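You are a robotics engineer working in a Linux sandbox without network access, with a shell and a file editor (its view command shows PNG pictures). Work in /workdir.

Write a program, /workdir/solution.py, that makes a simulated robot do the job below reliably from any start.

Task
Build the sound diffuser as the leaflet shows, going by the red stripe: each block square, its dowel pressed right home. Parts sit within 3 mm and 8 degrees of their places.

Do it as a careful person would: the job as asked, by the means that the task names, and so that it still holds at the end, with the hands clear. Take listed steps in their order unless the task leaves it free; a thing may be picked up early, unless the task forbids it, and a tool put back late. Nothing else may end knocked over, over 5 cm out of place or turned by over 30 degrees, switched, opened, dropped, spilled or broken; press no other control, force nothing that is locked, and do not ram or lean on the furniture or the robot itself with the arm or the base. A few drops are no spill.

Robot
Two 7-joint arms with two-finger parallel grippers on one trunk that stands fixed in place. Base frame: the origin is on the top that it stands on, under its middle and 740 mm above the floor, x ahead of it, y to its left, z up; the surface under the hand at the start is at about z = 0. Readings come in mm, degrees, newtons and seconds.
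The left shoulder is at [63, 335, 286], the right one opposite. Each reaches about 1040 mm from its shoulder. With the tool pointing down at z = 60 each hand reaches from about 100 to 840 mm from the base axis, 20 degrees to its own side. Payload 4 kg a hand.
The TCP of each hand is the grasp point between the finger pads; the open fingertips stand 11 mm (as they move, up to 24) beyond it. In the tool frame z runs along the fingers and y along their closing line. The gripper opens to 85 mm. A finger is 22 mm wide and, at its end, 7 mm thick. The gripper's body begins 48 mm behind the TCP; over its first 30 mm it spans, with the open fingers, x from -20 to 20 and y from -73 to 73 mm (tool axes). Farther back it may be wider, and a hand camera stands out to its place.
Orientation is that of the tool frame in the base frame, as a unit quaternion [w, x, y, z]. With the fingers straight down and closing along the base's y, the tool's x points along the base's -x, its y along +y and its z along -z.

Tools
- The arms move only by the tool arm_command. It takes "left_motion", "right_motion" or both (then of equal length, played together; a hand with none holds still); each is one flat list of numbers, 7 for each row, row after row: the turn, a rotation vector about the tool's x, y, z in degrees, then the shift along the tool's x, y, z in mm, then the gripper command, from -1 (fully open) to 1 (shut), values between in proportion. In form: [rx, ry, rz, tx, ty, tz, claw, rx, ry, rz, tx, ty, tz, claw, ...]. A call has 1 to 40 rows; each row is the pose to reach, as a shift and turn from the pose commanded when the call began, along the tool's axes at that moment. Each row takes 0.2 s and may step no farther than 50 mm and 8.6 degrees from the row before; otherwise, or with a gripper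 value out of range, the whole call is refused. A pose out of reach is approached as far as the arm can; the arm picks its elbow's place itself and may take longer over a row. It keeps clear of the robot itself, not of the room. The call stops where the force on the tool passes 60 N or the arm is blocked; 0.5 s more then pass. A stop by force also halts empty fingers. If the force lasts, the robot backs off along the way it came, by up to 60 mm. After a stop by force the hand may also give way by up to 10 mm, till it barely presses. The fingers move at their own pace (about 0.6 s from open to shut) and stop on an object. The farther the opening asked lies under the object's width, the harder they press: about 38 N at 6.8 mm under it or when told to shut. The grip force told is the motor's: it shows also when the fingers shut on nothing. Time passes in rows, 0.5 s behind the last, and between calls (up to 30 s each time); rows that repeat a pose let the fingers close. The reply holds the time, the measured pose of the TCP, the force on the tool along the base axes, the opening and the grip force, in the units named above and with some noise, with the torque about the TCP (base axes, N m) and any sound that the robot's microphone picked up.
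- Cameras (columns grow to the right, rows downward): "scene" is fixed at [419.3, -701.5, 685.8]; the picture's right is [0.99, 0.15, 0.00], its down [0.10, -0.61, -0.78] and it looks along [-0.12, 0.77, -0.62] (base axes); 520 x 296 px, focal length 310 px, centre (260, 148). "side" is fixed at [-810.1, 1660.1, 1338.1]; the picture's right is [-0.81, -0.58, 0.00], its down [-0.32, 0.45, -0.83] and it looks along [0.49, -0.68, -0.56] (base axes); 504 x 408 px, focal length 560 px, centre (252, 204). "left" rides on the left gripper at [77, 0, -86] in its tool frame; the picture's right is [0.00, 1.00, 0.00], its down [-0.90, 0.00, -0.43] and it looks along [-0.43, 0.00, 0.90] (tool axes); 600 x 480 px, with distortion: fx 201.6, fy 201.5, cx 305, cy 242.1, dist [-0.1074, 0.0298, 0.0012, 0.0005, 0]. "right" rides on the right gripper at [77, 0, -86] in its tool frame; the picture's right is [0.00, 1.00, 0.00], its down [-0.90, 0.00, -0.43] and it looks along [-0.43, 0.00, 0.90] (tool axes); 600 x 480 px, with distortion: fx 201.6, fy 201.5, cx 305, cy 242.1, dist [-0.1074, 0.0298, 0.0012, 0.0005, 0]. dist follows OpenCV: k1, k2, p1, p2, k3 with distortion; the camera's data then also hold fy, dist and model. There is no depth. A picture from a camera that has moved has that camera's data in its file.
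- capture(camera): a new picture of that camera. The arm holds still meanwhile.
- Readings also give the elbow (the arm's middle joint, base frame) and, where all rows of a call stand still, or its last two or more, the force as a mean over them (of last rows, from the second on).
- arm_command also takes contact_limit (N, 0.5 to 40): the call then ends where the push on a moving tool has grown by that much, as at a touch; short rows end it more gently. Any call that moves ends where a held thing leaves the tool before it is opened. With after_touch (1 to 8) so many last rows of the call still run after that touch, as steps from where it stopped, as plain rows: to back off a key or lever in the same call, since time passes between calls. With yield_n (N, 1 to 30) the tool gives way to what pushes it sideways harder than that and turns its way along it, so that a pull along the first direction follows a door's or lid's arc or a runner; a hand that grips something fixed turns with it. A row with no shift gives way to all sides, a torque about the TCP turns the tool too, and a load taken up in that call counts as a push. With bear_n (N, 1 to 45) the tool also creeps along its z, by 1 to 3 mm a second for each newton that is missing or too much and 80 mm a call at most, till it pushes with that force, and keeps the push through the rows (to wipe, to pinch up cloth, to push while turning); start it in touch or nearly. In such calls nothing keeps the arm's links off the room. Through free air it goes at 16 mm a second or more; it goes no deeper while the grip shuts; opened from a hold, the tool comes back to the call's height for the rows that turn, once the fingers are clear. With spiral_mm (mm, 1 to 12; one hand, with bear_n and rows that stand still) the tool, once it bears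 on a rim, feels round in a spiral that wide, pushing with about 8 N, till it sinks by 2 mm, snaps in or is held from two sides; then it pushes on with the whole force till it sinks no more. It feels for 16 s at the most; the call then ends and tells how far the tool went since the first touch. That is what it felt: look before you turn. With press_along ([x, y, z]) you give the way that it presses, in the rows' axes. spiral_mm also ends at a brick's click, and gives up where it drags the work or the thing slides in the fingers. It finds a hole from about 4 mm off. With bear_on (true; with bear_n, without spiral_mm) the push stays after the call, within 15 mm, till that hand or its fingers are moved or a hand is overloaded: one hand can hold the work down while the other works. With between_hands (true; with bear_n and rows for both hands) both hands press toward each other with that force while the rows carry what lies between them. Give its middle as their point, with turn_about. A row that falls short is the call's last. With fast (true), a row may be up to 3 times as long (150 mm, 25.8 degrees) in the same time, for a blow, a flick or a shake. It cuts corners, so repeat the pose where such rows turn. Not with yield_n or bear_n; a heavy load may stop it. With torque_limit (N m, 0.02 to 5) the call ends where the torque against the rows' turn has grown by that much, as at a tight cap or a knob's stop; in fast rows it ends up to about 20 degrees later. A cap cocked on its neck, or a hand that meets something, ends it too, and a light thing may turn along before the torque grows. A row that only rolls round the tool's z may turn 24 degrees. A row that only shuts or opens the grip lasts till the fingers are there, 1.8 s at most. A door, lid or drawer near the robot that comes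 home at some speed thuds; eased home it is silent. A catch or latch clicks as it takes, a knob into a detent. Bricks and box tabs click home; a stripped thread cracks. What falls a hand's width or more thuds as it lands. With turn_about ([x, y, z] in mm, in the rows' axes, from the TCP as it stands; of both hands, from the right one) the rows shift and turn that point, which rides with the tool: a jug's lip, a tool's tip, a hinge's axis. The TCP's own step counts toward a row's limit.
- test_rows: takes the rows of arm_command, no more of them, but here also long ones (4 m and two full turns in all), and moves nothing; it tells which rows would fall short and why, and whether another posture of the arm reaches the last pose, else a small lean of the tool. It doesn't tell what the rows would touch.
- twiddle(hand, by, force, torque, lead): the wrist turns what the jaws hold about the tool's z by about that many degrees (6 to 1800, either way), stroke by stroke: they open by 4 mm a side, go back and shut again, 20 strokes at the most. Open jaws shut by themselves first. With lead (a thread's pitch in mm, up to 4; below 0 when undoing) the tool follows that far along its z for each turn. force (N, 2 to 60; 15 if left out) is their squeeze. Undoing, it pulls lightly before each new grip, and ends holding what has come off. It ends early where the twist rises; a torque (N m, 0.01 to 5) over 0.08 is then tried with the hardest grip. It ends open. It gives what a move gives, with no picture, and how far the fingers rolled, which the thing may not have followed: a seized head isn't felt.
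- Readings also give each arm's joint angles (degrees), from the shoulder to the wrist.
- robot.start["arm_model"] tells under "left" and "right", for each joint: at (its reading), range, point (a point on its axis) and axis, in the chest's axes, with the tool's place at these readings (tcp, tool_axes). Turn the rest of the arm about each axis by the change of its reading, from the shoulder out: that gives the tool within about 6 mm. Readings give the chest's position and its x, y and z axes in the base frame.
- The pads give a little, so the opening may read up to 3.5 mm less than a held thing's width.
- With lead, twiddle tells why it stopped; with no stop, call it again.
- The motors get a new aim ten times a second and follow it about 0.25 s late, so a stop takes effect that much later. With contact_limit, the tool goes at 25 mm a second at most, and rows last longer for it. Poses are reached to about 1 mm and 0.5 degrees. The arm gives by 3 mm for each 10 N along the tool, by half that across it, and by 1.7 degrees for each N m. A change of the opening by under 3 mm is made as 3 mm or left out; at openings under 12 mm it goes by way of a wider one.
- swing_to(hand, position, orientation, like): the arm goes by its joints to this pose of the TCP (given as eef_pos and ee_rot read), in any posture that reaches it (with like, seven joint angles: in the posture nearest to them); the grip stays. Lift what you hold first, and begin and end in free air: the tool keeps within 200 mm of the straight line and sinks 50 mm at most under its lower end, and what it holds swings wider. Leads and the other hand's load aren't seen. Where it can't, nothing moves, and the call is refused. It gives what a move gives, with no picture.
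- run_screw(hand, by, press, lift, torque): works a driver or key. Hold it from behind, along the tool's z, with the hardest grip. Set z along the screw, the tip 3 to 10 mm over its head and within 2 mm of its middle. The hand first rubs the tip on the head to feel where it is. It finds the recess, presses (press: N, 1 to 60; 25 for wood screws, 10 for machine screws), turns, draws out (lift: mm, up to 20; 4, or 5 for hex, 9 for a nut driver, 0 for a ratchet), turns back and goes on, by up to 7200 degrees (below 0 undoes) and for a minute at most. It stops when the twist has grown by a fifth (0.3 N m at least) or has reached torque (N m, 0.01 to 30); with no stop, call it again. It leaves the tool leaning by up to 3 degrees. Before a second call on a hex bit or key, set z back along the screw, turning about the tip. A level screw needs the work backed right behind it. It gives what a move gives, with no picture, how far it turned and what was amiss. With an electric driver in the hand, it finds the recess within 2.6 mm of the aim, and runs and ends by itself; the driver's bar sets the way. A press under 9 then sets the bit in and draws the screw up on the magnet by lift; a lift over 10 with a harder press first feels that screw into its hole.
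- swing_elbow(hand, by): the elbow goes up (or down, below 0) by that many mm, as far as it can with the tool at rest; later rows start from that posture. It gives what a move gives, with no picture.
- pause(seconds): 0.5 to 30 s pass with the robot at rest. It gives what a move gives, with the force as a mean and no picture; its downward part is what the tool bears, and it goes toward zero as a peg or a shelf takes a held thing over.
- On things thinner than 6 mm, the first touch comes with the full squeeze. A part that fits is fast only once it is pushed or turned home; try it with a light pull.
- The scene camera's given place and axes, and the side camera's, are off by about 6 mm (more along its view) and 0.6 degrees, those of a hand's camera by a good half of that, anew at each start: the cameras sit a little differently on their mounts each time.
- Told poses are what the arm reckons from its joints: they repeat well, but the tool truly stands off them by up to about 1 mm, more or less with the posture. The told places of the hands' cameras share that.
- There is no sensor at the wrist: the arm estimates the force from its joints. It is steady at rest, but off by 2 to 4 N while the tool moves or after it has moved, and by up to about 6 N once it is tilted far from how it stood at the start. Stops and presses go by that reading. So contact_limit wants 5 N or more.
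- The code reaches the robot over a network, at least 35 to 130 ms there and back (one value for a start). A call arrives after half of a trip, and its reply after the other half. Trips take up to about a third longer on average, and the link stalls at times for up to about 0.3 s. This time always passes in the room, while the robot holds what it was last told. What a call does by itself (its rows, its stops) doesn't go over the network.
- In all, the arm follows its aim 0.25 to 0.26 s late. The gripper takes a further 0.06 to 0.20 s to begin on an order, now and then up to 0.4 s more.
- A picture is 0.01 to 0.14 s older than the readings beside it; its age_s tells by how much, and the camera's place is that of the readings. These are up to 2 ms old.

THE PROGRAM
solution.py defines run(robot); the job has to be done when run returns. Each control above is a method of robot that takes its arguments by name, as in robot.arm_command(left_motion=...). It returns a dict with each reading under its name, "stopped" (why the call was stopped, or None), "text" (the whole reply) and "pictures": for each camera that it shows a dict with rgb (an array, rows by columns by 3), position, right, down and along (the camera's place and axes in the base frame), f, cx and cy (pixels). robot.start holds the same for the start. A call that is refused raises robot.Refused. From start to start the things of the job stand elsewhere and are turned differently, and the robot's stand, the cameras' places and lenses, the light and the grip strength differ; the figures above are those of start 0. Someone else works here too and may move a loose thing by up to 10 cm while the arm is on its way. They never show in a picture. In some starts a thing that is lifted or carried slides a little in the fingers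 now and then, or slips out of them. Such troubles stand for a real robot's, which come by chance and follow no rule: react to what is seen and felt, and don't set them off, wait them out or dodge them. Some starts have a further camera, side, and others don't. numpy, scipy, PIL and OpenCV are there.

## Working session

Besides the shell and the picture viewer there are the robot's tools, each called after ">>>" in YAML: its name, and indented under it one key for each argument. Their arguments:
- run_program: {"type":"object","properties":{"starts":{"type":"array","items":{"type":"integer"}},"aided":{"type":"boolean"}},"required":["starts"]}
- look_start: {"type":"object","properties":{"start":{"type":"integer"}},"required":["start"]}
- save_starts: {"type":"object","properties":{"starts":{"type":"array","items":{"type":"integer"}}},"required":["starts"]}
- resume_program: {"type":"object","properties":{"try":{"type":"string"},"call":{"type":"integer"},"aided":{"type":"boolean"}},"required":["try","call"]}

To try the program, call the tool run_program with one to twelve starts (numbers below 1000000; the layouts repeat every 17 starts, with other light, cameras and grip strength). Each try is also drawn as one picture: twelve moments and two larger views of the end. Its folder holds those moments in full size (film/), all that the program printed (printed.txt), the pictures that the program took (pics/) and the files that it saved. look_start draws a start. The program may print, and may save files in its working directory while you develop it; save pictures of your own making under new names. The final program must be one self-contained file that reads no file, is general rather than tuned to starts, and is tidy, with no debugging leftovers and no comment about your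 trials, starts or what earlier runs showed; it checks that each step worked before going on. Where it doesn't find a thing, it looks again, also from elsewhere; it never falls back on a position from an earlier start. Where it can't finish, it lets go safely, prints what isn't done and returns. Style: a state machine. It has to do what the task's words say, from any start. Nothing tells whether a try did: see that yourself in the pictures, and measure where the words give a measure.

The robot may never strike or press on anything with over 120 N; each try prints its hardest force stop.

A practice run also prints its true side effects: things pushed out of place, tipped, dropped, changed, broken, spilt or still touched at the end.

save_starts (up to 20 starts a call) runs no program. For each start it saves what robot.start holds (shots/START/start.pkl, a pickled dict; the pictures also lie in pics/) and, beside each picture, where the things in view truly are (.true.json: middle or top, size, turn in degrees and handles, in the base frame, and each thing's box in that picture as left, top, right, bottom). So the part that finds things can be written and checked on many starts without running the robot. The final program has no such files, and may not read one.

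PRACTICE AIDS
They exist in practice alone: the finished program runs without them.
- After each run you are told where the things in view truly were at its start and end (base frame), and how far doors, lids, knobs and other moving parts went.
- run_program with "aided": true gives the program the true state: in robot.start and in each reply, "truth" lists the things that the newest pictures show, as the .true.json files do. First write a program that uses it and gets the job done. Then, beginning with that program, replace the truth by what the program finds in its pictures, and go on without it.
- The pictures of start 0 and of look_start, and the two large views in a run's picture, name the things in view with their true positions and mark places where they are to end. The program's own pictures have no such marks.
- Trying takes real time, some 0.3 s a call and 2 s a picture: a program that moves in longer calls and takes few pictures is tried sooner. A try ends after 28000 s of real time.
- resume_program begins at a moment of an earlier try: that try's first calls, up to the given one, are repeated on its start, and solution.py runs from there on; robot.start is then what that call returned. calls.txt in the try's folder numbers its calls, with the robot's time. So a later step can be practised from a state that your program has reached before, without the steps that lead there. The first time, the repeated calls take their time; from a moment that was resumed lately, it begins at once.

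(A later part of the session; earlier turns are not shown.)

```bash
cd /workdir && cat src/e_things.py
```

```text
# ---------------------------------------------------------------------------------- the leaflet

SHEET = turn("x", 90 - LEAFLET_LEAN)  # the printed face in the leaflet's frame, y up its slope
PRINT = (OTHER, WOOD, RED, YELLOW, TEAL, ORANGE, BROWN)
# For some heights up the sheet: where it is blank, and where its pictures are.
SHEET_PATTERN = {45: ((-206, -106, 48, 57, 196, 204), (-170, -140, -65, -35, -5, 70, 110, 150, 181)),
                 75: ((-200, -120, -100, 52, 57, 196, 204), (-165, -140, -60, -25, 10, 70, 110, 181)),
                 112: ((-180, -120, -90, 30, 55, 196, 204), (-28, -8, 70, 100, 150, 181)),
                 152: ((-180, -120, -60, 0, 60, 110, 190), ()),
                 195: ((-204, -101, 110), (-175, -150, -125, 150, 170))}


def leaflet_boxes(pose):
    """The sheet, its foot and its strut."""
    side = LEAFLET_HALF_WIDTH
    return (Boxes.spanning((-side, side, 0, LEAFLET_SLOPE, -6, 0)).at(SHEET)
            + Boxes.spanning((-side, side, 2, LEAFLET_DEPTH, 0, 5),
                             (-side + 40, side - 40, 80, LEAFLET_DEPTH - 10, 0, 130))).at(pose)


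def leaflet_pattern():
    pattern = []
    for height, (blank, printed) in SHEET_PATTERN.items():
        for xs, colours in ((blank, (PALE,)), (printed, PRINT)):
            if xs:
                pattern.append((apply(SHEET, grid(xs, [height])).round(3), colours, len(xs)))
    return pattern


def find_leaflet(overhead):
    pose, score = overhead.match(leaflet_pattern(), np.arange(-150, -29, 2))
    if score < 0.62:
        return None
    side = LEAFLET_HALF_WIDTH
    edges = (Edges.of_outline(rectangle(-side, side, 7, LEAFLET_SLOPE), UP, 20)
             + Edges.of_outline(rectangle(64, 188, 19, 122), UP, 8)).at(SHEET)
    for reach in (5, 3):
        marks = [find_edges(view, edges, pose, Boxes(), reach) for view in overhead.views]
        pose = fit_pose(marks, pose, (8, 8, 0.01, 0.01, 0.01, 2))
    return pose


# ---------------------------------------------------------------------------------- the blocks

@dataclass(eq=False)
class Block:
    """A block's frame lies in the middle of its body; the dowel points along -z."""
    kind: str
    pose: np.ndarray
    views: list = field(default_factory=list)

    @property
    def half(self):
        return np.array([WIDTH, WIDTH, HEIGHT[self.kind]]) / 2

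    @property
    def body(self):
        return Boxes(self.pose[None], self.half[None])

    @property
    def boxes(self):
        r, foot = DOWEL_RADIUS, -self.half[2]
        return self.body + Boxes.spanning((-r, r, -r, r, foot - DOWEL_LENGTH, foot)).at(self.pose)


def bodies(blocks):
    return sum((block.body for block in blocks), Boxes())


class Silhouette:
    """Rates poses of a block by how much of its colour, and how little else, they cover in a view."""

    def __init__(self, view, block, screens, labels=None):
        self.view, self.half = view, block.half
        labels = view.labels if labels is None else labels
        around = place_of(block.pose) + CORNERS * (block.half[2] + 25)
        pixels = view.project(around)
        self.origin = np.clip(pixels.min(0), 0, view.size - 2).astype(int)
        end = np.clip(pixels.max(0), self.origin + 2, view.size).astype(int)
        worth = np.where(labels >= YELLOW, -0.3, -1.0)
        for i in range(len(screens.poses)):
            if screens[i:i + 1].hide(view.eye, place_of(block.pose) + CORNERS * 10).any():
                worth[view.covered_by(screens[i:i + 1])] = 0.0
        worth[labels == HIDDEN] = 0.0
        worth[labels == COLOUR[block.kind]] = 1.0
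        worth = worth[self.origin[1]:end[1], self.origin[0]:end[0]].astype(np.float32)
        self.running_sum = np.cumsum(cv2.GaussianBlur(worth, (0, 0), 1.0), 1)
        toward = unit(view.eye - place_of(block.pose))
        a = unit(np.cross(toward, [0.6, 0.8, 0.01]))
        patch = view.project(place_of(block.pose) + np.array([0 * a, a, np.cross(toward, a)]))
        usual_area = (WIDTH + 2 * HEIGHT[block.kind]) * WIDTH / 2
        self.scale = 1 / max(abs(np.linalg.det(patch[1:] - patch[0])) * usual_area, 1.0)

    def rate(self, poses):
        """For each pose the worth of the pixels in its outline, and their number (both scaled)."""
        corners = self.view.project(apply(poses, CORNERS * self.half)) - self.origin
        eye = ((self.view.eye - place_of(poses))[:, None] @ poses[:, :3, :3])[:, 0]
        facing = (np.einsum("efk,nk->nef", BOX_EDGE_FACES, eye)
                  > np.abs(BOX_EDGE_FACES) @ self.half)
        sense = facing[..., 1] * 1.0 - facing[..., 0]
        pose, edge = np.nonzero(sense)
        start = corners[pose, BOX_EDGES[edge, 0]].astype(np.float32)
        run = corners[pose, BOX_EDGES[edge, 1]].astype(np.float32) - start
        rise = sense[pose, edge] * run[:, 1] * self.scale
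        steps = (np.arange(10, dtype=np.float32)[:, None] + 0.5) / 10
        sums = sample(self.running_sum, (start - np.float32([0.5, 0]))[:, None] + steps * run[:, None])
        return (np.bincount(pose, sums.mean(1) * rise, len(poses)),
                np.bincount(pose, (start[:, 0] + run[:, 0] / 2) * rise, len(poses)))


def climb(rate, poses, spread, rounds, rng, tries=24):
    """Random hill climbing from several poses at once, keeping fewer of them as it goes."""
    for left in range(rounds, 0, -1):
        steps = rng.normal(size=(len(poses), tries, 6)) * spread
        steps *= rng.random((len(poses), tries, 6)) < 0.6
        steps[:, 0] = 0
        trials = poses[:, None] @ from_vector(steps)
        scores = rate(trials.reshape(-1, 4, 4)).reshape(len(poses), tries)
        order = np.argsort(-scores.max(1))[:max(int(0.75 * len(poses)), 6)]
        poses = trials[order, scores.argmax(1)[order]]
        spread = np.multiply(spread, 0.15 ** (1 / rounds))
    return poses


def resting_height(poses, half):
    return poses[..., 2, 3] - np.abs(poses[..., 2, :3]) @ half


def search_block(block, views, labels, screens, rng):
    """Finds the pose of a block whose place is roughly known; tells how well it fits."""
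    silhouettes = [Silhouette(view, block, screens, image) for view, image in zip(views, labels)]

    def rate(poses):
        sunk = np.maximum(-2 - resting_height(poses, block.half), 0)
        return np.mean([s.rate(poses)[0] for s in silhouettes], 0) - 0.02 * sunk

    starts = [turn("z", yaw) for yaw in range(0, 90, 22)]
    starts += [turn("z", yaw) @ turn("x", 90) for yaw in range(0, 180, 15)]
    starts += [turn("z", yaw) @ turn("x", 42) @ turn("z", roll)
               for yaw in range(0, 360, 30) for roll in (0, 45)]
    poses = shift(*place_of(block.pose)) @ np.array(starts)
    best = climb(rate, poses, (6, 6, 7, 10, 10, 14), 12, rng)[0]
    if block.kind == "short":
        others = [best @ turn("x", 90), best @ turn("y", 90)]
    else:
        others = [best @ turn("z", 30), best @ turn("z", -30)]
    block.pose = climb(rate, np.array(2 * [best, *others]), (2, 2, 2, 4, 4, 6), 10, rng)[0]
    worth, area = np.sum([s.rate(block.pose[None]) for s in silhouettes], 0)[:, 0]
    return worth / max(area, 1e-6)


def refine_block(block, screens, leeway=(4, 4, 4, 6, 6, 6)):
    edges, expected = Edges.of_box(block.half, 7), block.pose
    for reach in (3.0, 2.0, 1.5):
        marks = [find_edges(view, edges, block.pose, screens, reach) for view in block.views]
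        block.pose = fit_pose(marks, block.pose, leeway, expected)


def dowel_evidence(block, pose, screens):
    """Above zero where the views show a dowel as the pose has it, below zero where they show none."""
    axis = apply(pose, np.outer(-block.half[2] - np.array([2.0, 5.0, 8.0, 11.0]), UP))
    screens = screens + block.body.grown(1.0)
    evidence = 0.0
    for view in block.views:
        aside = 2.3 * DOWEL_RADIUS * unit(np.cross(pose[:3, 2], view.eye - axis))
        points = np.array([axis, axis + aside, axis - aside])
        seen = view.shows(points.reshape(-1, 3), screens).reshape(3, -1).all(0)
        middle, left, right = np.log(sample(view.rgb, view.project(points)) + 10)
        contrast = np.minimum(length(middle - left), length(middle - right))
        labels = view.label_at(points)
        on_block = (labels[1:] == COLOUR[block.kind]).all(0)
        on_wood = (labels[1:] == WOOD).any(0)
        wooden = on_block | np.isin(labels[0], (WOOD, YELLOW))
        vote = np.clip(np.where(wooden, contrast, 0) / 0.13 - 1, -1, 1)
        weight = np.where(on_block, 1.0, np.where(on_wood, 0.1, 0.5))
        evidence += (vote * weight * seen).mean() * min(350 / length(view.eye - axis[0]), 2.0) ** 2
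    return evidence


def orient_block(block, screens):
    """Turns the block's frame so that the dowel is at its foot; tells how sure that is."""
    flipped = block.pose @ turn("x", 180)
    lead = dowel_evidence(block, block.pose, screens) - dowel_evidence(block, flipped, screens)
    if lead < 0:
        block.pose = flipped
    return abs(lead)


def colour_share(view, block, screens):
    """How much of the block's outline shows its colour; None where the view hardly shows it."""
    inner = apply(block.pose, grid((-1, 0, 1), (-1, 0, 1))[:, None] + [[0, 0, -1], [0, 0, 0], [0, 0, 1]]
                  ).reshape(-1, 3)
    inner = apply(block.pose, apply(inverse(block.pose), inner) * (block.half - 5))
    seen = view.shows(inner, screens) & (inner[:, 2] > BOARD_TOP - 5)
    if seen.sum() < 8:
        return None
    return np.mean(view.label_at(inner[seen]) == COLOUR[block.kind])


def find_blocks(views, wanted, fixtures, known, rng):
    """Finds up to so many blocks of each kind, apart from the known ones and the fixtures."""
    voxels = MAP_POINTS[::2, ::2, None] + np.arange(12.0, 170.0, 2 * CELL)[:, None] * UP
    flat = voxels.reshape(-1, 3)
    labels = [np.where(view.covered_by(bodies(known).grown(1.0)) & (view.labels >= YELLOW),
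                       HIDDEN, view.labels) if known else view.labels for view in views]
    seen = np.array([view.label_at(flat) for view in views])
    valid = (seen != HIDDEN).sum(0) - 0.6 * (seen >= YELLOW).sum(0)
    found = []
    for kind, count in wanted.items():
        hits = (seen == COLOUR[kind]).sum(0)
        near = np.flatnonzero(hits >= 2)
        screened = sum(fixtures.hide(view.eye, flat[near]) & (row[near] != HIDDEN)
                       & (row[near] < YELLOW) for view, row in zip(views, seen))
        votes = np.zeros(len(flat))
        votes[near] = hits[near] / (valid[near] + 0.6 * hits[near] - screened + 0.7)
        taken = (fixtures.grown(8) + bodies(known).grown(10)).distances(flat[near]).min(0) == 0
        votes[near[taken]] = 0
        candidates = []
        for _ in range(count + 3 if count else 0):
            smooth = ndimage.gaussian_filter(votes.reshape(voxels.shape[:3]) ** 2, 1.3).ravel()
            good = sum(fit > 0.7 for fit, _ in candidates)
            if smooth.max() < 0.15 or good >= count:
                break
            seed = flat[smooth.argmax()]
            block = Block(kind, shift(*seed))
            chosen = [i for i in np.argsort([length(view.eye - seed) for view in views])
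                      if views[i].shows(seed[None], fixtures)[0]][:6]
            block.views = [views[i] for i in chosen]
            votes[near[length(flat[near] - seed) < 25]] = 0
            if len(chosen) < 2:
                continue
            fit = search_block(block, block.views, [views[i].labels for i in chosen], fixtures, rng)
            others = fixtures + bodies(known + [other for _, other in candidates])
            if fit > 0.45 and others.distances(place_of(block.pose)[None]).min() > 10:
                candidates.append((fit, block))
                votes[near[block.body.distances(flat[near])[0] < 14]] = 0
            block.fit = fit
        found += [block for _, block in sorted(candidates, key=lambda c: -c[0])[:count]]
    return found


# ---------------------------------------------------------------------------------- the backing

def seat(backing, cell):
    """The pose of the block that belongs in a cell, when it is right home."""
    return backing @ shift(*HOLES[cell]) @ shift(z=HEIGHT[PLAN[cell]] / 2)


def seated_blocks(backing, cells):
    return [Block(PLAN[cell], seat(backing, cell)) for cell in cells]


def find_backing(overhead, filled):
    """The backing's rough pose, by its stripe, its rim and the blocks that are in it."""
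    x, y, _ = BACKING_HALF - 7
    rim = np.r_[grid((-x, x), np.linspace(-y, y, 7), BOARD_TOP),
                grid(np.linspace(-x, x, 7), [y], BOARD_TOP),
                grid((-80, -60, 60, 80), [STRIPE_Y], BOARD_TOP)]
    around = np.r_[grid((-x - 22, x + 22), np.linspace(-y, y, 5), BOARD_TOP),
                   grid(np.linspace(-x, x, 5), (-y - 22, y + 22), BOARD_TOP)]
    pattern = [(grid(np.linspace(-44, 44, 9), [STRIPE_Y], BOARD_TOP), (RED,), 1.0),
               (rim, (WOOD,), 1.0), (around, (PALE,), 0.3)]
    for cell, hole in HOLES.items():
        rise, colour = (HEIGHT[PLAN[cell]], COLOUR[PLAN[cell]]) if cell in filled else (0, WOOD)
        pattern.append((hole + grid((-14, 14), (-14, 14), BOARD_TOP + rise), (colour,),
                        0.25 if cell in filled else 0.03))
    pose, score = overhead.match(pattern, np.arange(0, 360, 3))
    return pose @ shift(z=BOARD_TOP) if score > 0.5 else None


def find_holes(view, pose, cells, screens, reach):
    """The middles of the backing's open holes, within so many mm of where the pose puts them."""
    steps = np.arange(-reach - 7, reach + 7.1, 0.5)
    patch = grid(steps, steps).reshape(len(steps), len(steps), 3)
    points, pixels = [], []
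    for hole in (HOLES[cell] for cell in cells):
        rim = apply(pose, hole + rectangle(-6, 6, -6, 6))
        if not view.shows(rim, screens).all() or unit(view.eye - rim[0])[2] < 0.55:
            continue
        light = sample(view.rgb, view.project(apply(pose, hole + patch)))[..., 0]
        dark = 1 - light / max(np.percentile(light, 65), 1.0)
        spot = cv2.GaussianBlur(dark, (0, 0), 4) - cv2.GaussianBlur(dark, (0, 0), 10)
        middle = patch.reshape(-1, 3)[np.argmax(spot * (length(patch) <= reach))]
        radius = length(patch - middle)
        ring = dark[(radius > 7.5) & (radius < 9)]
        depth = dark[radius < 2].mean() - np.median(ring)
        if depth < 0.25 or np.ptp(ring) > 0.6 * depth:
            continue
        weight = np.clip((dark - np.median(ring)) / depth - 0.25, 0, 0.35) * (radius < 7.5)
        middle = (patch * weight[..., None]).sum((0, 1)) / weight.sum()
        points += [hole, hole]
        pixels += 2 * [view.project(apply(pose, (hole + middle)[None]))[0]]
    return Marks(view, np.reshape(points, (-1, 3)), np.reshape(pixels, (-1, 2)),
                 np.tile(1.5 * np.eye(2), (len(points) // 2, 1)))


def backing_marks(view, pose, filled, screens, reach):
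    """The holes and the edges of the backing and of its blocks, as found in a view."""
    (x, y, _), (a, b) = BACKING_HALF, STRIPE_HALF
    edges = (Edges.of_outline(rectangle(-x, x, -y, y), UP, 20)
             + Edges.of_outline(rectangle(-a, a, STRIPE_Y - b, STRIPE_Y + b), UP, 20))
    for block in seated_blocks(np.eye(4), filled):
        top = Edges.of_box(block.half, 18)
        edges += top[top.points[:, 2] > block.half[2] - 1].at(block.pose)
    screens = screens + bodies(seated_blocks(pose, filled))
    pixels = reach * view.lens["f"] / length(view.eye - place_of(pose))
    return [find_holes(view, pose, [cell for cell in PLAN if cell not in filled], screens, reach),
            find_edges(view, edges, pose, screens, max(pixels, 1.5))]


def refine_backing(views, pose, filled, screens):
    """The backing's exact pose from one that is a few mm off; None if the views disagree."""
    expected = pose
    for reach in (8.0, 4.0, 2.0):
        marks = [m for view in views for m in backing_marks(view, pose, filled, screens, reach)]
        pose = fit_pose(marks, pose, (10, 10, 0.3, 0.001, 0.001, 5), expected)
    close = np.concatenate([np.abs(m.misses(pose)) < 0.8 for m in marks])
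    return pose if close.sum() >= 20 and close.mean() > 0.6 else None


def calibrate(views, backing, screens):
    """Finds how a hand's camera sits from its views of the empty backing; gives the backing's pose."""
    mount = views[0].mount

    def unpack(numbers):
        return from_vector(numbers[:6]), backing @ shift(*numbers[6:9]) @ turn("z", numbers[9])

    def misses(numbers):
        error, pose = unpack(numbers)
        seen = [m.misses(pose, m.view.told_pose @ error) / 0.6 for m in marks]
        height = (pose[2, 3] - BOARD_TOP) / 0.8
        return np.concatenate(seen + [numbers[:6] / (3, 3, 3, 0.35, 0.35, 0.35), [height]])

    numbers, pose = np.zeros(10), backing
    for reach in (14.0, 5.0):
        marks = [find_holes(view, pose, PLAN, screens, reach) for view in views]
        marks = [m for m in marks if len(m) >= 8]
        if len(marks) < 3:
            mount.error = np.eye(4)
            return None
        numbers = least_squares(misses, numbers, loss="soft_l1", f_scale=2.0).x
        mount.error, pose = unpack(numbers)
    mount.calibrated = max(np.median(np.abs(m.misses(pose))) for m in marks) < 0.9
    mount.debug = [(len(m)//2, round(float(np.median(np.abs(m.misses(pose)))),2)) for m in marks]
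    if not mount.calibrated:
        mount.error = np.eye(4)
        return None
    return pose
```

```bash
cd /workdir && cat t_vis.py data.py mont.py summ.py; cat probe_head.py collect_tail.py; ls runs
```

```text
import os;os.system('cat src/[a-e]_*.py > lib0.py')
from lib0 import *
from data import *
from mont import mont
import time,sys
np.set_printoptions(precision=1,suppress=True,linewidth=200)
COLS=Boxes.spanning((14,106,284,376,0,340),(14,106,-376,-284,0,340))
def draw(v,blocks,boxes=None,sc=2):
    im=cv2.resize(v.lens['rgb'][...,::-1],None,fx=sc,fy=sc,interpolation=cv2.INTER_CUBIC)
    B=sum((b.boxes for b in blocks),boxes or Boxes())
    for c in B.corners():
        for a,b in BOX_EDGES:
            u=(v.project(np.linspace(c[a],c[b],8))+.5)*sc-.5
            if abs(u).max()<3000: cv2.polylines(im,[np.rint(u*16).astype(np.int32)],False,(255,0,0),1,cv2.LINE_AA,4)
    return im
if __name__=='__main__':
  out={}
  for run in RUNS:
    if len(sys.argv)>1 and run.split('start')[1] not in sys.argv[1:]: continue
    st,P,T=load(run);M={h:Mount() for h in('left','right')};t0=time.time()
    V=[View(p,M[c],85) for c,p in P];O=Overhead(V);b=find_backing(O,[])
    tb=[t for t in T if 'backing' in t['name']][0];tl=[t for t in T if 'leaflet' in t['name']][0]
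    s=f"== {run[5:]} rough {place_of(b)-tb['centre']} {(yaw_of(b)-tb['yaw']+180)%360-180:.1f}"
    for h in M:
        p=calibrate([v for v in V if v.mount is M[h]],b,Boxes())
        s+=f" {h[0]} {None if p is None else place_of(p)-tb['centre']-[0,0,10]} {max(d[1] for d in M[h].debug)}/{len(M[h].debug)}"
    t1=time.time();O=Overhead(V);l=find_leaflet(O);t2=time.time()
    s+=f" leaf {place_of(l@shift(0,99,133))-tl['centre']} {yaw_of(l)-tl['yaw']:.1f}"
    fx=leaflet_boxes(l)+MAST+COLS
    B=find_blocks(V,dict(short=3,medium=2,long=3,tall=2),fx,[],np.random.default_rng(0));t3=time.time()
    print(s,len(B),np.diff([t0,t1,t2,t3]))
    for k in B:
        sc=fx+bodies([o for o in B if o is not k]);refine_block(k,sc);e=orient_block(k,sc)
        c=place_of(k.pose@shift(z=-6.5));t=min([t for t in T if t['name']==k.kind+' block'],key=lambda t:length(c-t['centre']))
        tilt=np.degrees(np.arccos(k.pose[2,2]));dy=(yaw_of(k.pose)-t['yaw']+45)%90-45 if t['tilt']==0 else 0
        if length(c-t['centre'])>2.5 or abs(tilt-t['tilt'])>2.5 or abs(dy)>2 or e<1 or k.fit<.7: print('   ',k.kind,t['centre'],c-t['centre'],f"tilt {tilt:.1f}/{t['tilt']} dyaw {dy:.1f} fit {k.fit:.2f} dowel {e:.1f} n {len(k.views)}")
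    out[run]=(st['arm_model'],p,l,[(k.kind,k.pose) for k in B],T)
  if len(sys.argv)>1: mont([draw(v,B,fx)[:640] for v in V[2:]],3,sc=.5)
  else: pickle.dump(out,open('layouts.pkl','wb'))
import pickle,glob,numpy as np
def load(run):
    log=pickle.load(open(run+'/log.pkl','rb'));T={};P=[]
    for n,k,r in log:
        for t in r.get('truth',[]):
            if 'centre' in t and not any(t['name']==a and np.linalg.norm(np.array(b)-t['centre'])<8 for a,b in T): T[(t['name'],tuple(t['centre']))]=t
        for c,p in r['pictures'].items():
            if c in('left','right'):P.append((c,p))
    return log[0][2],P,list(T.values())
RUNS=sorted(glob.glob('runs/00[56]_*'),key=lambda s:int(s.split('start')[1]))
import cv2,numpy as np,sys
def mont(ims,n,out='v/a.png',sc=1):
    ims=[cv2.resize(i,None,fx=sc,fy=sc,interpolation=cv2.INTER_AREA if sc<1 else cv2.INTER_CUBIC) for i in ims]
    H=max(i.shape[0] for i in ims);W=max(i.shape[1] for i in ims)
    ims=[cv2.copyMakeBorder(i,0,H-i.shape[0],0,W-i.shape[1],0) for i in ims]
    while len(ims)%n: ims.append(ims[0]*0)
    cv2.imwrite(out,np.vstack([np.hstack(ims[i:i+n]) for i in range(0,len(ims),n)]))
if __name__=='__main__':
    mont([cv2.imread(f) for f in sys.argv[3:]],int(sys.argv[1]),sc=float(sys.argv[2]))
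import json,glob,pickle,sys
def truth(s):
    T={}
    for f in glob.glob(f'shots/{s}/pics/*.true.json'):
        for t in json.load(open(f))['things']:
            T[(t['name'],tuple(t.get('centre',t.get('top',[]))))]=t
    return list(T.values())
if __name__=='__main__':
  for s in range(20):
    st=pickle.load(open(f'shots/{s}/start.pkl','rb'))
    print('==',s,st['left_eef_pos'],st['right_eef_pos'],st['chest position'],list(st['pictures']),st['pictures']['scene']['position'],st['pictures']['right']['f'],st['pictures']['right']['rgb'].shape)
    for t in sorted(truth(s),key=lambda t:t['name']):
        if 'plug' in t['name']: continue
        print('  ',t['name'][:20],[int(v) for v in t.get('centre',[])],[int(v) for v in t['size']] if not t['name'].endswith('block') else '',int(t['yaw']),t['tilt'],end=';')
    print()
import numpy as np, time, os, sys, pickle
from scipy.spatial.transform import Rotation as Ro
def quat(R):
    x,y,z,w=Ro.from_matrix(R).as_quat(); return [float(w),float(x),float(y),float(z)]
DOWN=np.diag([-1.,1,-1])
def rz(a): return Ro.from_euler('z',a,degrees=True).as_matrix()
def ry(a): return Ro.from_euler('y',a,degrees=True).as_matrix()
def rx(a): return Ro.from_euler('x',a,degrees=True).as_matrix()
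np.set_printoptions(precision=2,suppress=True,linewidth=200)
class B:
    def __init__(s,robot):
        s.r=robot;s.log=[];s.last=robot.start;s.cmd={h:s.pose(h) for h in('left','right')};s.claw={'left':-1,'right':-1}
    def pose(s,h):
        w,x,y,z=s.last[h+'_ee_rot'];return np.array(s.last[h+'_eef_pos']),Ro.from_quat([x,y,z,w]).as_matrix()
    def call(s,name,**k):
        t=time.time()
        try: r=getattr(s.r,name)(**k)
        except s.r.Refused as e:
            print(name,'REFUSED',e); return None
        s.log.append((name,k,r,time.time()-t))
        if 'left_eef_pos' in r: s.last=r
        return r
    def show(s,h,tag=''):
        r=s.last;p,R=s.pose(h)
        extra={k:v for k,v in r.items() if not k.startswith(('left','right','chest','truth','pictures','text','time')) and v}
        print(tag,h[0],r['time'],p,'err',p-s.cmd[h][0],Ro.from_matrix(R@s.cmd[h][1].T).as_rotvec(degrees=True),'F',r[h+'_wrist_force'],r[h+'_opening'],r[h+'_finger_force'],r[h+'_joint angles'],extra,round(s.log[-1][3],1))
    def rows(s,h,p,R,step=45,hold=0):
        p0,R0=s.cmd[h];d=R0.T@(np.array(p)-p0);w=Ro.from_matrix(R0.T@R).as_rotvec(degrees=True)
        n=max(1,int(np.ceil(max(np.linalg.norm(d)/step,np.linalg.norm(w)/8.3))))
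        return [float(v) for i in list(range(1,n+1))+[n]*hold for v in (*(w*i/n),*(d*i/n),s.claw[h])]
    def move(s,h,p=None,R=None,claw=None,step=45,hold=0,tag='',**k):
        if p is None:p=s.cmd[h][0]
        if R is None:R=s.cmd[h][1]
        if claw is not None:s.claw[h]=claw
        r=s.call('arm_command',**{h+'_motion':s.rows(h,p,R,step,hold)},**k)
        s.cmd[h]=(np.array(p,float),R);s.show(h,tag);return r
    def sync(s,h):
        s.call('pause',seconds=.5);s.show(h,'sync');s.cmd[h]=s.pose(h)
    def swing(s,h,p,R,like=None):
        k={} if like is None else dict(like=[float(v) for v in like])
        if s.call('swing_to',hand=h,position=[float(v) for v in p],orientation=quat(R),**k):
            s.cmd[h]=(np.array(p,float),R);s.show(h,'swing')
    def pic(s,h): s.call('capture',camera=h)
    def save(s): pickle.dump(s.log,open('log.pkl','wb'))
MR=np.array([[0,-.902,-.4317],[1,0,0],[0,-.4317,.902]]);MP=np.array([77,0,-86.])
import pickle,time
def quat(T):
    x,y,z,w=Rotation.from_matrix(T[:3,:3]).as_quat(); return [float(w),float(x),float(y),float(z)]
def run(robot):
    st=robot.start;log=[('start',{},st)];last=[st];t0=time.time();print('t0',t0)
    chest=shift(*st['chest position']);chest[:3,:3]=Rotation.from_matrix(np.array(st['chest axes']).T).as_matrix()
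    K={h:Kinematics(st['arm_model'][h],chest) for h in('left','right')}
    def call(n,**k):
        r=getattr(robot,n)(**k);log.append((n,k,r))
        if 'time' in r:last[0]=r
        return r
    def go(h,T,pic=True):
        k=K[h];q0=np.array(last[0][h+'_joint angles']);Q=k.rough_postures(T[None])[0];Q=Q[np.isfinite(k.strain(Q))]
        Q=k.follow(Q,np.tile(T,(len(Q),1,1)));q=Q[np.argmin(k.strain(Q)+abs(Q-q0).max(1)/30)]
        t=last[0]['time']
        try:r=call('swing_to',hand=h,position=place_of(T).tolist(),orientation=quat(T),like=q.tolist())
        except robot.Refused as e: print('REFUSED',e);return
        if pic:call('capture',camera=h)
    call('arm_command',**{h+'_motion':[v for i in(1,2,3) for v in(0,0,0,0,0,-max(0,320-st[h+'_eef_pos'][2])*i/3,-1)] for h in K})
    B=[t for t in st['truth'] if 'backing' in t['name']][0]['centre']
    go('left',shift(330,480,320)@turn('z',60)@DOWN);go('right',shift(330,-480,320)@turn('z',-60)@DOWN) 
    for h,s in(('left',1),('right',-1)):
        go(h,shift(330,170*s,320)@turn('z',0*s)@DOWN)
        go(h,shift(B[0],B[1],180)@turn('z',0*s)@DOWN)
        go(h,shift(B[0]-20,B[1],180)@turn('z',90*s)@turn('y',-15)@DOWN)
        go(h,shift(330,300*s,320)@turn('z',110*s)@DOWN)
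        if s>0:go(h,shift(300,520*s,320)@turn('z',110*s)@DOWN,False)
    pickle.dump(log,open('log.pkl','wb'));print(time.time()-t0)
002_start0
003_start0
004_start0
005_start1
005_start2
006_start10
006_start11
006_start12
006_start13
006_start14
006_start15
006_start3
006_start4
006_start5
006_start7
006_start8
006_start9
```

```bash
cd /workdir && python3 summ.py | sed 's/ block//g' | cut -c1-900 | head -40
```

```text
== 0 [443.4, 443.0, 243.3] [373.0, 50.7, 333.9] [-0.2, -0.1, 285.7] ['scene', 'right', 'left', 'side'] [ 419.3 -701.5  685.8] 201.6 (480, 600, 3)
   rack [290, 420, 10] [170, 240, 20] -90 0;   diffuser backing [306, 173, 10] [208, 174, 20] -80 0;   diffuser leaflet [560, 223, 133] [420, 193, 265] -89 0;   long [290, 420, 59]  -90 0;   long [375, 370, 59]  -90 0;   long [490, -62, 20]  -7 90;   medium [205, 370, 44]  -90 0;   medium [290, -80, 44]  -90 0;   short [124, 477, 22]  89 0;   short [107, -109, 22]  -110 0;   short [205, -30, 29]  -90 0;   tall [375, 470, 74]  -90 0;   tall [484, -239, 20]  45 90;
== 1 [450.6, -91.3, 263.8] [466.1, -559.2, 287.0] [0.0, 0.0, 285.8] ['scene', 'right', 'left', 'side'] [-100.9  -22.4  798.5] 201.6 (480, 600, 3)
   rack [289, 123, 10] [170, 240, 20] -95 0;   stand [290, -380, 10] [170, 240, 20] -90 0;   diffuser backing [312, -171, 10] [208, 174, 20] 14 0;   diffuser leaflet [566, -73, 133] [420, 193, 265] -93 0;   long [289, 123, 59]  -95 0;   long [455, 71, 40]  88 49;   long [375, -330, 59]  -90 0;   medium [200, 81, 44]  -95 0;   medium [290, -380, 44]  -90 0;   short [57, 112, 22]  -104 0;   short [124, -487, 22]  -13 0;   short [205, -330, 29]  -90 0;   tall [379, 165, 74]  -95 0;   tall [497, -417, 20]  -89 90;
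== 2 [543.7, 3.7, 333.9] [495.3, -565.6, 251.9] [0.0, 0.2, 285.6] ['scene', 'right', 'left', 'side'] [ -602.8 -1723.6  1446.4] 201.6 (480, 600, 3)
   rack [290, 120, 10] [170, 240, 20] -90 0;   stand [290, -380, 10] [170, 240, 20] -90 0;   diffuser backing [292, -121, 10] [208, 174, 20] -110 0;   diffuser leaflet [576, -162, 133] [420, 193, 265] -89 0;   long [290, 120, 59]  -90 0;   long [492, 109, 20]  103 90;   long [461, -304, 40]  178 48;   medium [205, 70, 44]  -90 0;   medium [290, -380, 44]  -90 0;   short [107, 192, 22]  -141 0;   short [110, -468, 22]  30 0;   short [208, -248, 20]  177 90;   tall [374, 309, 26]  -88 83;   tall [375, -430, 74]  -90 0;
== 3 [542.8, -32.0, 305.1] [391.8, -377.1, 312.9] [0.1, -0.2, 285.9] ['scene', 'right', 'left', 'side'] [ 670.5 -626.6  766.7] 201.6 (480, 600, 3)
   rack [290, 120, 10] [170, 240, 20] -90 0;   stand [299, -384, 10] [170, 240, 20] -83 0;   diffuser backing [314, -132, 10] [208, 174, 20] -111 0;   diffuser leaflet [557, -134, 133] [420, 193, 265] -89 0;   long [290, 120, 59]  -90 0;   long [375, 70, 59]  -90 0;   long [378, -324, 59]  -83 0;   medium [205, 70, 44]  -90 0;   medium [299, -384, 44]  -83 0;   short [139, 190, 20]  -112 90;   short [90, -453, 22]  -17 0;   short [209, -344, 29]  -83 0;   tall [492, 246, 20]  119 90;   tall [389, -424, 74]  -83 0;
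== 4 [543.4, -8.8, 329.0] [534.7, -478.0, 275.8] [-0.2, 0.2, 285.8] ['scene', 'right', 'left', 'side'] [-126.5 -715.1 1257.1] 201.6 (480, 600, 3)
   rack [290, 170, 10] [170, 240, 20] -90 0;   stand [289, -331, 10] [170, 240, 20] -86 0;   diffuser backing [302, -81, 10] [208, 174, 20] -57 0;   diffuser leaflet [574, -66, 133] [420, 193, 265] -90 0;   long [290, 170, 59]  -90 0;   long [477, 198, 20]  -45 90;   long [370, -275, 59]  -86 0;   medium [205, 120, 44]  -90 0;   medium [289, -331, 44]  -86 0;   short [94, 221, 22]  -164 0;   short [158, -385, 21]  42 31;   short [201, -287, 29]  -86 0;   tall [291, 335, 25]  92 84;   tall [492, -387, 20]  92 90;
== 5 [423.6, 424.1, 266.9] [375.2, 25.5, 273.4] [0.0, 0.0, 285.7] ['scene', 'right', 'left', 'side'] [-393.5 -565.6  882.9] 201.6 (480, 600, 3)
   rack [290, 420, 10] [170, 240, 20] -90 0;   stand [310, -83, 10] [170, 240, 20] -92 0;   diffuser backing [294, 181, 10] [208, 174, 20] 80 0;   diffuser leaflet [560, 147, 133] [420, 193, 265] -92 0;   long [290, 420, 59]  -90 0;   long [375, 370, 59]  -90 0;   long [411, 75, 20]  -23 90;   medium [205, 370, 44]  -90 0;   medium [310, -83, 44]  -92 0;   short [85, 475, 22]  170 0;   short [93, -112, 22]  13 0;   short [227, -30, 29]  -92 0;   tall [375, 470, 74]  -90 0;   tall [393, -136, 74]  -92 0;
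== 6 [376.2, 4.4, 257.7] [489.4, -429.3, 289.9] [0.0, 0.1, 285.9] ['scene', 'right', 'left', 'side'] [ 216.8 -859.1  635.2] 201.6 (480, 600, 3)
   rack [290, 170, 10] [170, 240, 20] -90 0;   stand [290, -330, 10] [170, 240, 20] -90 0;   diffuser backing [254, -73, 10] [208, 174, 20] -53 0;   diffuser leaflet [547, 20, 133] [420, 193, 265] -89 0;   long [290, 170, 59]  -90 0;   long [375, 120, 59]  -90 0;   long [375, -280, 59]  -90 0;   medium [205, 120, 44]  -90 0;   medium [290, -330, 44]  -90 0;   short [79, 163, 22]  -22 0;   short [106, -427, 22]  19 0;   short [205, -280, 29]  -90 0;   tall [375, 220, 74]  -90 0;   tall [375, -380, 74]  -90 0;
== 7 [375.0, -33.6, 273.1] [418.3, -417.6, 314.2] [0.1, 0.1, 285.6] ['scene', 'right', 'left', 'side'] [939.   -8.  772.7] 201.6 (480, 600, 3)
   rack [290, 120, 10] [170, 240, 20] -90 0;   stand [290, -380, 10] [170, 240, 20] -90 0;   diffuser backing [274, -133, 10] [208, 174, 20] -91 0;   diffuser leaflet [566, -160, 133] [420, 193, 265] -90 0;   long [290, 120, 59]  -90 0;   long [353, -3, 34]  89 78;   long [454, -304, 41]  87 42;   medium [205, 70, 44]  -90 0;   medium [290, -380, 44]  -90 0;   short [65, 180, 22]  73 0;   short [205, -506, 20]  51 90;   short [177, -278, 19]  -174 39;   tall [522, 198, 20]  127 90;   tall [375, -430, 74]  -90 0;
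== 8 [543.9, 4.6, 338.8] [431.8, -455.2, 350.6] [0.1, 0.1, 285.9] ['scene', 'right', 'left', 'side'] [-139.2  345.2  791.7] 201.6 (480, 600, 3)
   rack [286, 128, 10] [170, 240, 20] -90 0;   stand [290, -380, 10] [170, 240, 20] -90 0;   diffuser backing [289, -144, 10] [208, 174, 20] 4 0;   diffuser leaflet [577, -143, 133] [420, 193, 265] -90 0;   long [286, 128, 59]  -90 0;   long [371, 78, 59]  -90 0;   long [438, -238, 20]  74 90;   medium [201, 78, 44]  -90 0;   medium [290, -380, 44]  -90 0;   short [66, 184, 22]  87 0;   short [116, -421, 22]  45 0;   short [246, -273, 22]  -89 0;   tall [371, 178, 74]  -90 0;   tall [375, -430, 74]  -90 0;
== 9 [538.9, -74.1, 326.7] [430.7, -590.4, 317.3] [0.2, 0.1, 285.7] ['scene', 'right', 'left', 'side'] [ 904.1 -662.9  670.2] 201.6 (480, 600, 3)
   rack [290, 120, 10] [170, 240, 20] -90 0;   stand [291, -391, 10] [170, 240, 20] -94 0;   diffuser backing [257, -129, 10] [208, 174, 20] -178 0;   diffuser leaflet [570, -147, 133] [420, 193, 265] -95 0;   long [290, 120, 59]  -90 0;   long [375, 70, 59]  -90 0;   long [379, -346, 59]  -94 0;   medium [214, -4, 27]  -76 68;   medium [291, -391, 44]  -94 0;   short [52, 157, 22]  62 0;   short [139, -380, 20]  70 90;   short [209, -336, 29]  -94 0;   tall [375, 170, 74]  -90 0;   tall [513, -371, 22]  85 90;
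== 10 [372.6, -48.3, 337.9] [410.1, -440.6, 269.9] [0.1, 0.0, 285.9] ['scene', 'right', 'left', 'side'] [-123.   276.5  925.5] 201.6 (480, 600, 3)
   rack [282, 110, 10] [170, 240, 20] -95 0;   stand [290, -380, 10] [170, 240, 20] -90 0;   diffuser backing [225, -117, 10] [208, 174, 20] -90 0;   diffuser leaflet [559, -91, 133] [420, 193, 265] -84 0;   long [282, 110, 59]  -95 0;   long [362, 53, 59]  -95 0;   long [375, -330, 59]  -90 0;   medium [193, 0, 36]  5 68;   medium [290, -380, 44]  -90 0;   short [70, 149, 22]  145 0;   short [104, -491, 22]  -172 0;   short [184, -256, 19]  -8 39;   tall [371, 153, 74]  -95 0;   tall [469, -532, 20]  22 90;
== 11 [374.5, -26.7, 271.0] [412.6, -472.1, 267.3] [-0.0, -0.2, 286.1] ['scene', 'right', 'left', 'side'] [  19.1 -855.2  686.4] 201.6 (480, 600, 3)
   rack [290, 120, 10] [170, 240, 20] -90 0;   stand [290, -380, 10] [170, 240, 20] -90 0;   diffuser backing [321, -170, 10] [208, 174, 20] -5 0;   diffuser leaflet [573, -118, 133] [420, 193, 265] -89 0;   long [290, 120, 59]  -90 0;   long [375, 70, 59]  -90 0;   long [462, -371, 20]  97 90;   medium [221, -29, 20]  155 90;   medium [290, -380, 44]  -90 0;   short [198, 255, 20]  -124 90;   short [119, -467, 22]  -91 0;   short [205, -330, 29]  -90 0;   tall [501, 177, 20]  -104 90;   tall [507, -421, 20]  103 90;
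== 12 [448.9, 99.7, 302.8] [472.8, -268.7, 317.8] [-0.0, -0.0, 285.7] ['scene', 'right', 'left', 'side'] [249.8 710.7 651.5] 201.6 (480, 600, 3)
   rack [286, 211, 10] [170, 240, 20] -100 0;   stand [290, -280, 10] [170, 240, 20] -90 0;   diffuser backing [270, -35, 10] [208, 174, 20] -91 0;   diffuser leaflet [567, -66, 133] [420, 193, 265] -93 0;   long [286, 211, 59]  -100 0;   long [361, 147, 59]  -100 0;   long [453, -219, 42]  87 39;   medium [213, 102, 28]  175 65;   medium [290, -280, 44]  -90 0;   short [176, 301, 28]  139 0;   short [186, -413, 20]  -180 90;   short [205, -230, 29]  -90 0;   tall [500, 253, 20]  80 90;   tall [499, -316, 20]  101 90;
== 13 [502.4, 207.9, 248.7] [442.6, -125.1, 246.5] [0.1, -0.1, 285.7] ['scene', 'right', 'left', 'side'] [ 326.1 1093.7  820.8] 201.6 (480, 600, 3)
   rack [273, 282, 10] [170, 240, 20] -90 0;   stand [290, -230, 10] [170, 240, 20] -90 0;   diffuser backing [303, 42, 10] [208, 174, 20] -64 0;   diffuser leaflet [565, -22, 133] [420, 193, 265] -84 0;   long [273, 282, 59]  -90 0;   long [469, 208, 22]  85 90;   long [375, -180, 59]  -90 0;   medium [188, 232, 44]  -90 0;   medium [290, -230, 44]  -90 0;   short [190, 382, 21]  154 32;   short [94, -236, 22]  -69 0;   short [220, -108, 20]  105 90;   tall [476, 350, 20]  -89 90;   tall [375, -280, 74]  -90 0;
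== 14 [439.1, 137.4, 329.7] [458.9, -291.6, 250.9] [0.0, -0.0, 285.9] ['scene', 'right', 'left', 'side'] [ 257.6 1095.2  926.4] 201.6 (480, 600, 3)
   rack [290, 220, 10] [170, 240, 20] -90 0;   stand [282, -280, 10] [170, 240, 20] -89 0;   diffuser backing [320, -30, 10] [208, 174, 20] 166 0;   diffuser leaflet [575, 85, 133] [420, 193, 265] -89 0;   long [290, 220, 59]  -90 0;   long [375, 170, 59]  -90 0;   long [366, -229, 59]  -89 0;   medium [205, 170, 44]  -90 0;   medium [282, -280, 44]  -89 0;   short [168, 322, 19]  -44 42;   short [219, -415, 22]  73 0;   short [196, -232, 29]  -89 0;   tall [366, 410, 27]  17 83;   tall [344, -452, 20]  177 90;
== 15 [542.2, -39.9, 328.3] [384.5, -495.8, 350.6] [0.1, -0.1, 286.0] ['scene', 'right', 'left', 'side'] [1185.8 -121.7 1127.1] 201.6 (480, 600, 3)
   rack [290, 120, 10] [170, 240, 20] -90 0;   stand [290, -380, 10] [170, 240, 20] -90 0;   diffuser backing [223, -111, 10] [208, 174, 20] -179 0;   diffuser leaflet [562, -178, 133] [420, 193, 265] -96 0;   long [290, 120, 59]  -90 0;   long [375, 70, 59]  -90 0;   long [375, -330, 59]  -90 0;   medium [205, 70, 44]  -90 0;   medium [290, -380, 44]  -90 0;   short [63, 179, 22]  -81 0;   short [108, -432, 22]  -76 0;   short [257, -264, 19]  -143 39;   tall [303, 294, 26]  177 84;   tall [344, -559, 20]  178 90;
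== 16 [542.9, 16.1, 326.5] [434.4, -457.5, 311.6] [0.0, 0.1, 285.8] ['scene', 'right', 'left', 'side'] [ 304.7 -848.2  863.5] 201.6 (480, 600, 3)
   rack [290, 120, 10] [170, 240, 20] -90 0;   stand [290, -380, 10] [170, 240, 20] -90 0;   diffuser backing [253, -91, 10] [208, 174, 20] -15 0;   diffuser leaflet [570, -99, 133] [420, 193, 265] -93 0;   long [290, 120, 59]  -90 0;   long [375, 70, 59]  -90 0;   long [421, -213, 20]  -17 90;   medium [205, 70, 44]  -90 0;   medium [290, -380, 44]  -90 0;   short [111, 206, 22]  -134 0;   short [126, -505, 22]  -163 0;   short [199, -263, 20]  169 90;   tall [396, 305, 29]  -100 80;   tall [406, -558, 20]  -177 90;
== 17 [465.0, 536.3, 308.1] [376.4, 7.3, 265.7] [-0.1, -0.0, 285.8] ['scene', 'right', 'left', 'side'] [ 838.7 -321.7  828.9] 201.6 (480, 600, 3)
   stand [290, -80, 10] [170, 240, 20] -90 0;   diffuser backing [306, 173, 10] [208, 174, 20] -80 0;   diffuser leaflet [560, 223, 133] [420, 193, 265] -89 0;   long [290, 420, 59]  -90 0;   long [375, 370, 59]  -90 0;   long [490, -62, 20]  -7 90;   medium [205, 370, 44]  -90 0;   medium [290, -80, 44]  -90 0;   short [124, 477, 22]  89 0;   short [107, -109, 22]  -110 0;   short [205, -30, 29]  -90 0;   tall [375, 470, 74]  -90 0;   tall [484, -239, 20]  45 90;
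== 18 [375.8, -5.5, 251.9] [432.8, -615.2, 265.4] [-0.0, 0.1, 285.8] ['scene', 'right', 'left', 'side'] [-73.5 182.1 907.7] 201.6 (480, 600, 3)
   rack [289, 123, 10] [170, 240, 20] -95 0;   stand [290, -380, 10] [170, 240, 20] -90 0;   diffuser backing [312, -171, 10] [208, 174, 20] 14 0;   diffuser leaflet [566, -73, 133] [420, 193, 265] -93 0;   long [289, 123, 59]  -95 0;   long [455, 71, 40]  88 49;   long [375, -330, 59]  -90 0;   medium [200, 81, 44]  -95 0;   medium [290, -380, 44]  -90 0;   short [57, 112, 22]  -104 0;   short [124, -487, 22]  -13 0;   short [205, -330, 29]  -90 0;   tall [379, 165, 74]  -95 0;   tall [497, -417, 20]  -89 90;
== 19 [543.4, -12.1, 326.5] [440.7, -409.2, 284.7] [-0.1, -0.0, 285.7] ['scene', 'right', 'left', 'side'] [1308.   -47.6 1479.8] 201.6 (480, 600, 3)
   rack [290, 120, 10] [170, 240, 20] -90 0;   stand [290, -380, 10] [170, 240, 20] -90 0;   diffuser backing [292, -121, 10] [208, 174, 20] -110 0;   diffuser leaflet [576, -162, 133] [420, 193, 265] -89 0;   long [290, 120, 59]  -90 0;   long [492, 109, 20]  103 90;   long [461, -304, 40]  178 48;   medium [205, 70, 44]  -90 0;   medium [290, -380, 44]  -90 0;   short [107, 192, 22]  -141 0;   short [110, -468, 22]  30 0;   short [208, -248, 20]  177 90;   tall [374, 309, 26]  -88 83;   tall [375, -430, 74]  -90 0;
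```

```bash
cd /workdir && python3 mont.py 2 1.3 start0/pics/000_scene.png start0/pics/000_side.png start0/pics/000_left.png start0/pics/000_right.png
```

```text
(no output)
```

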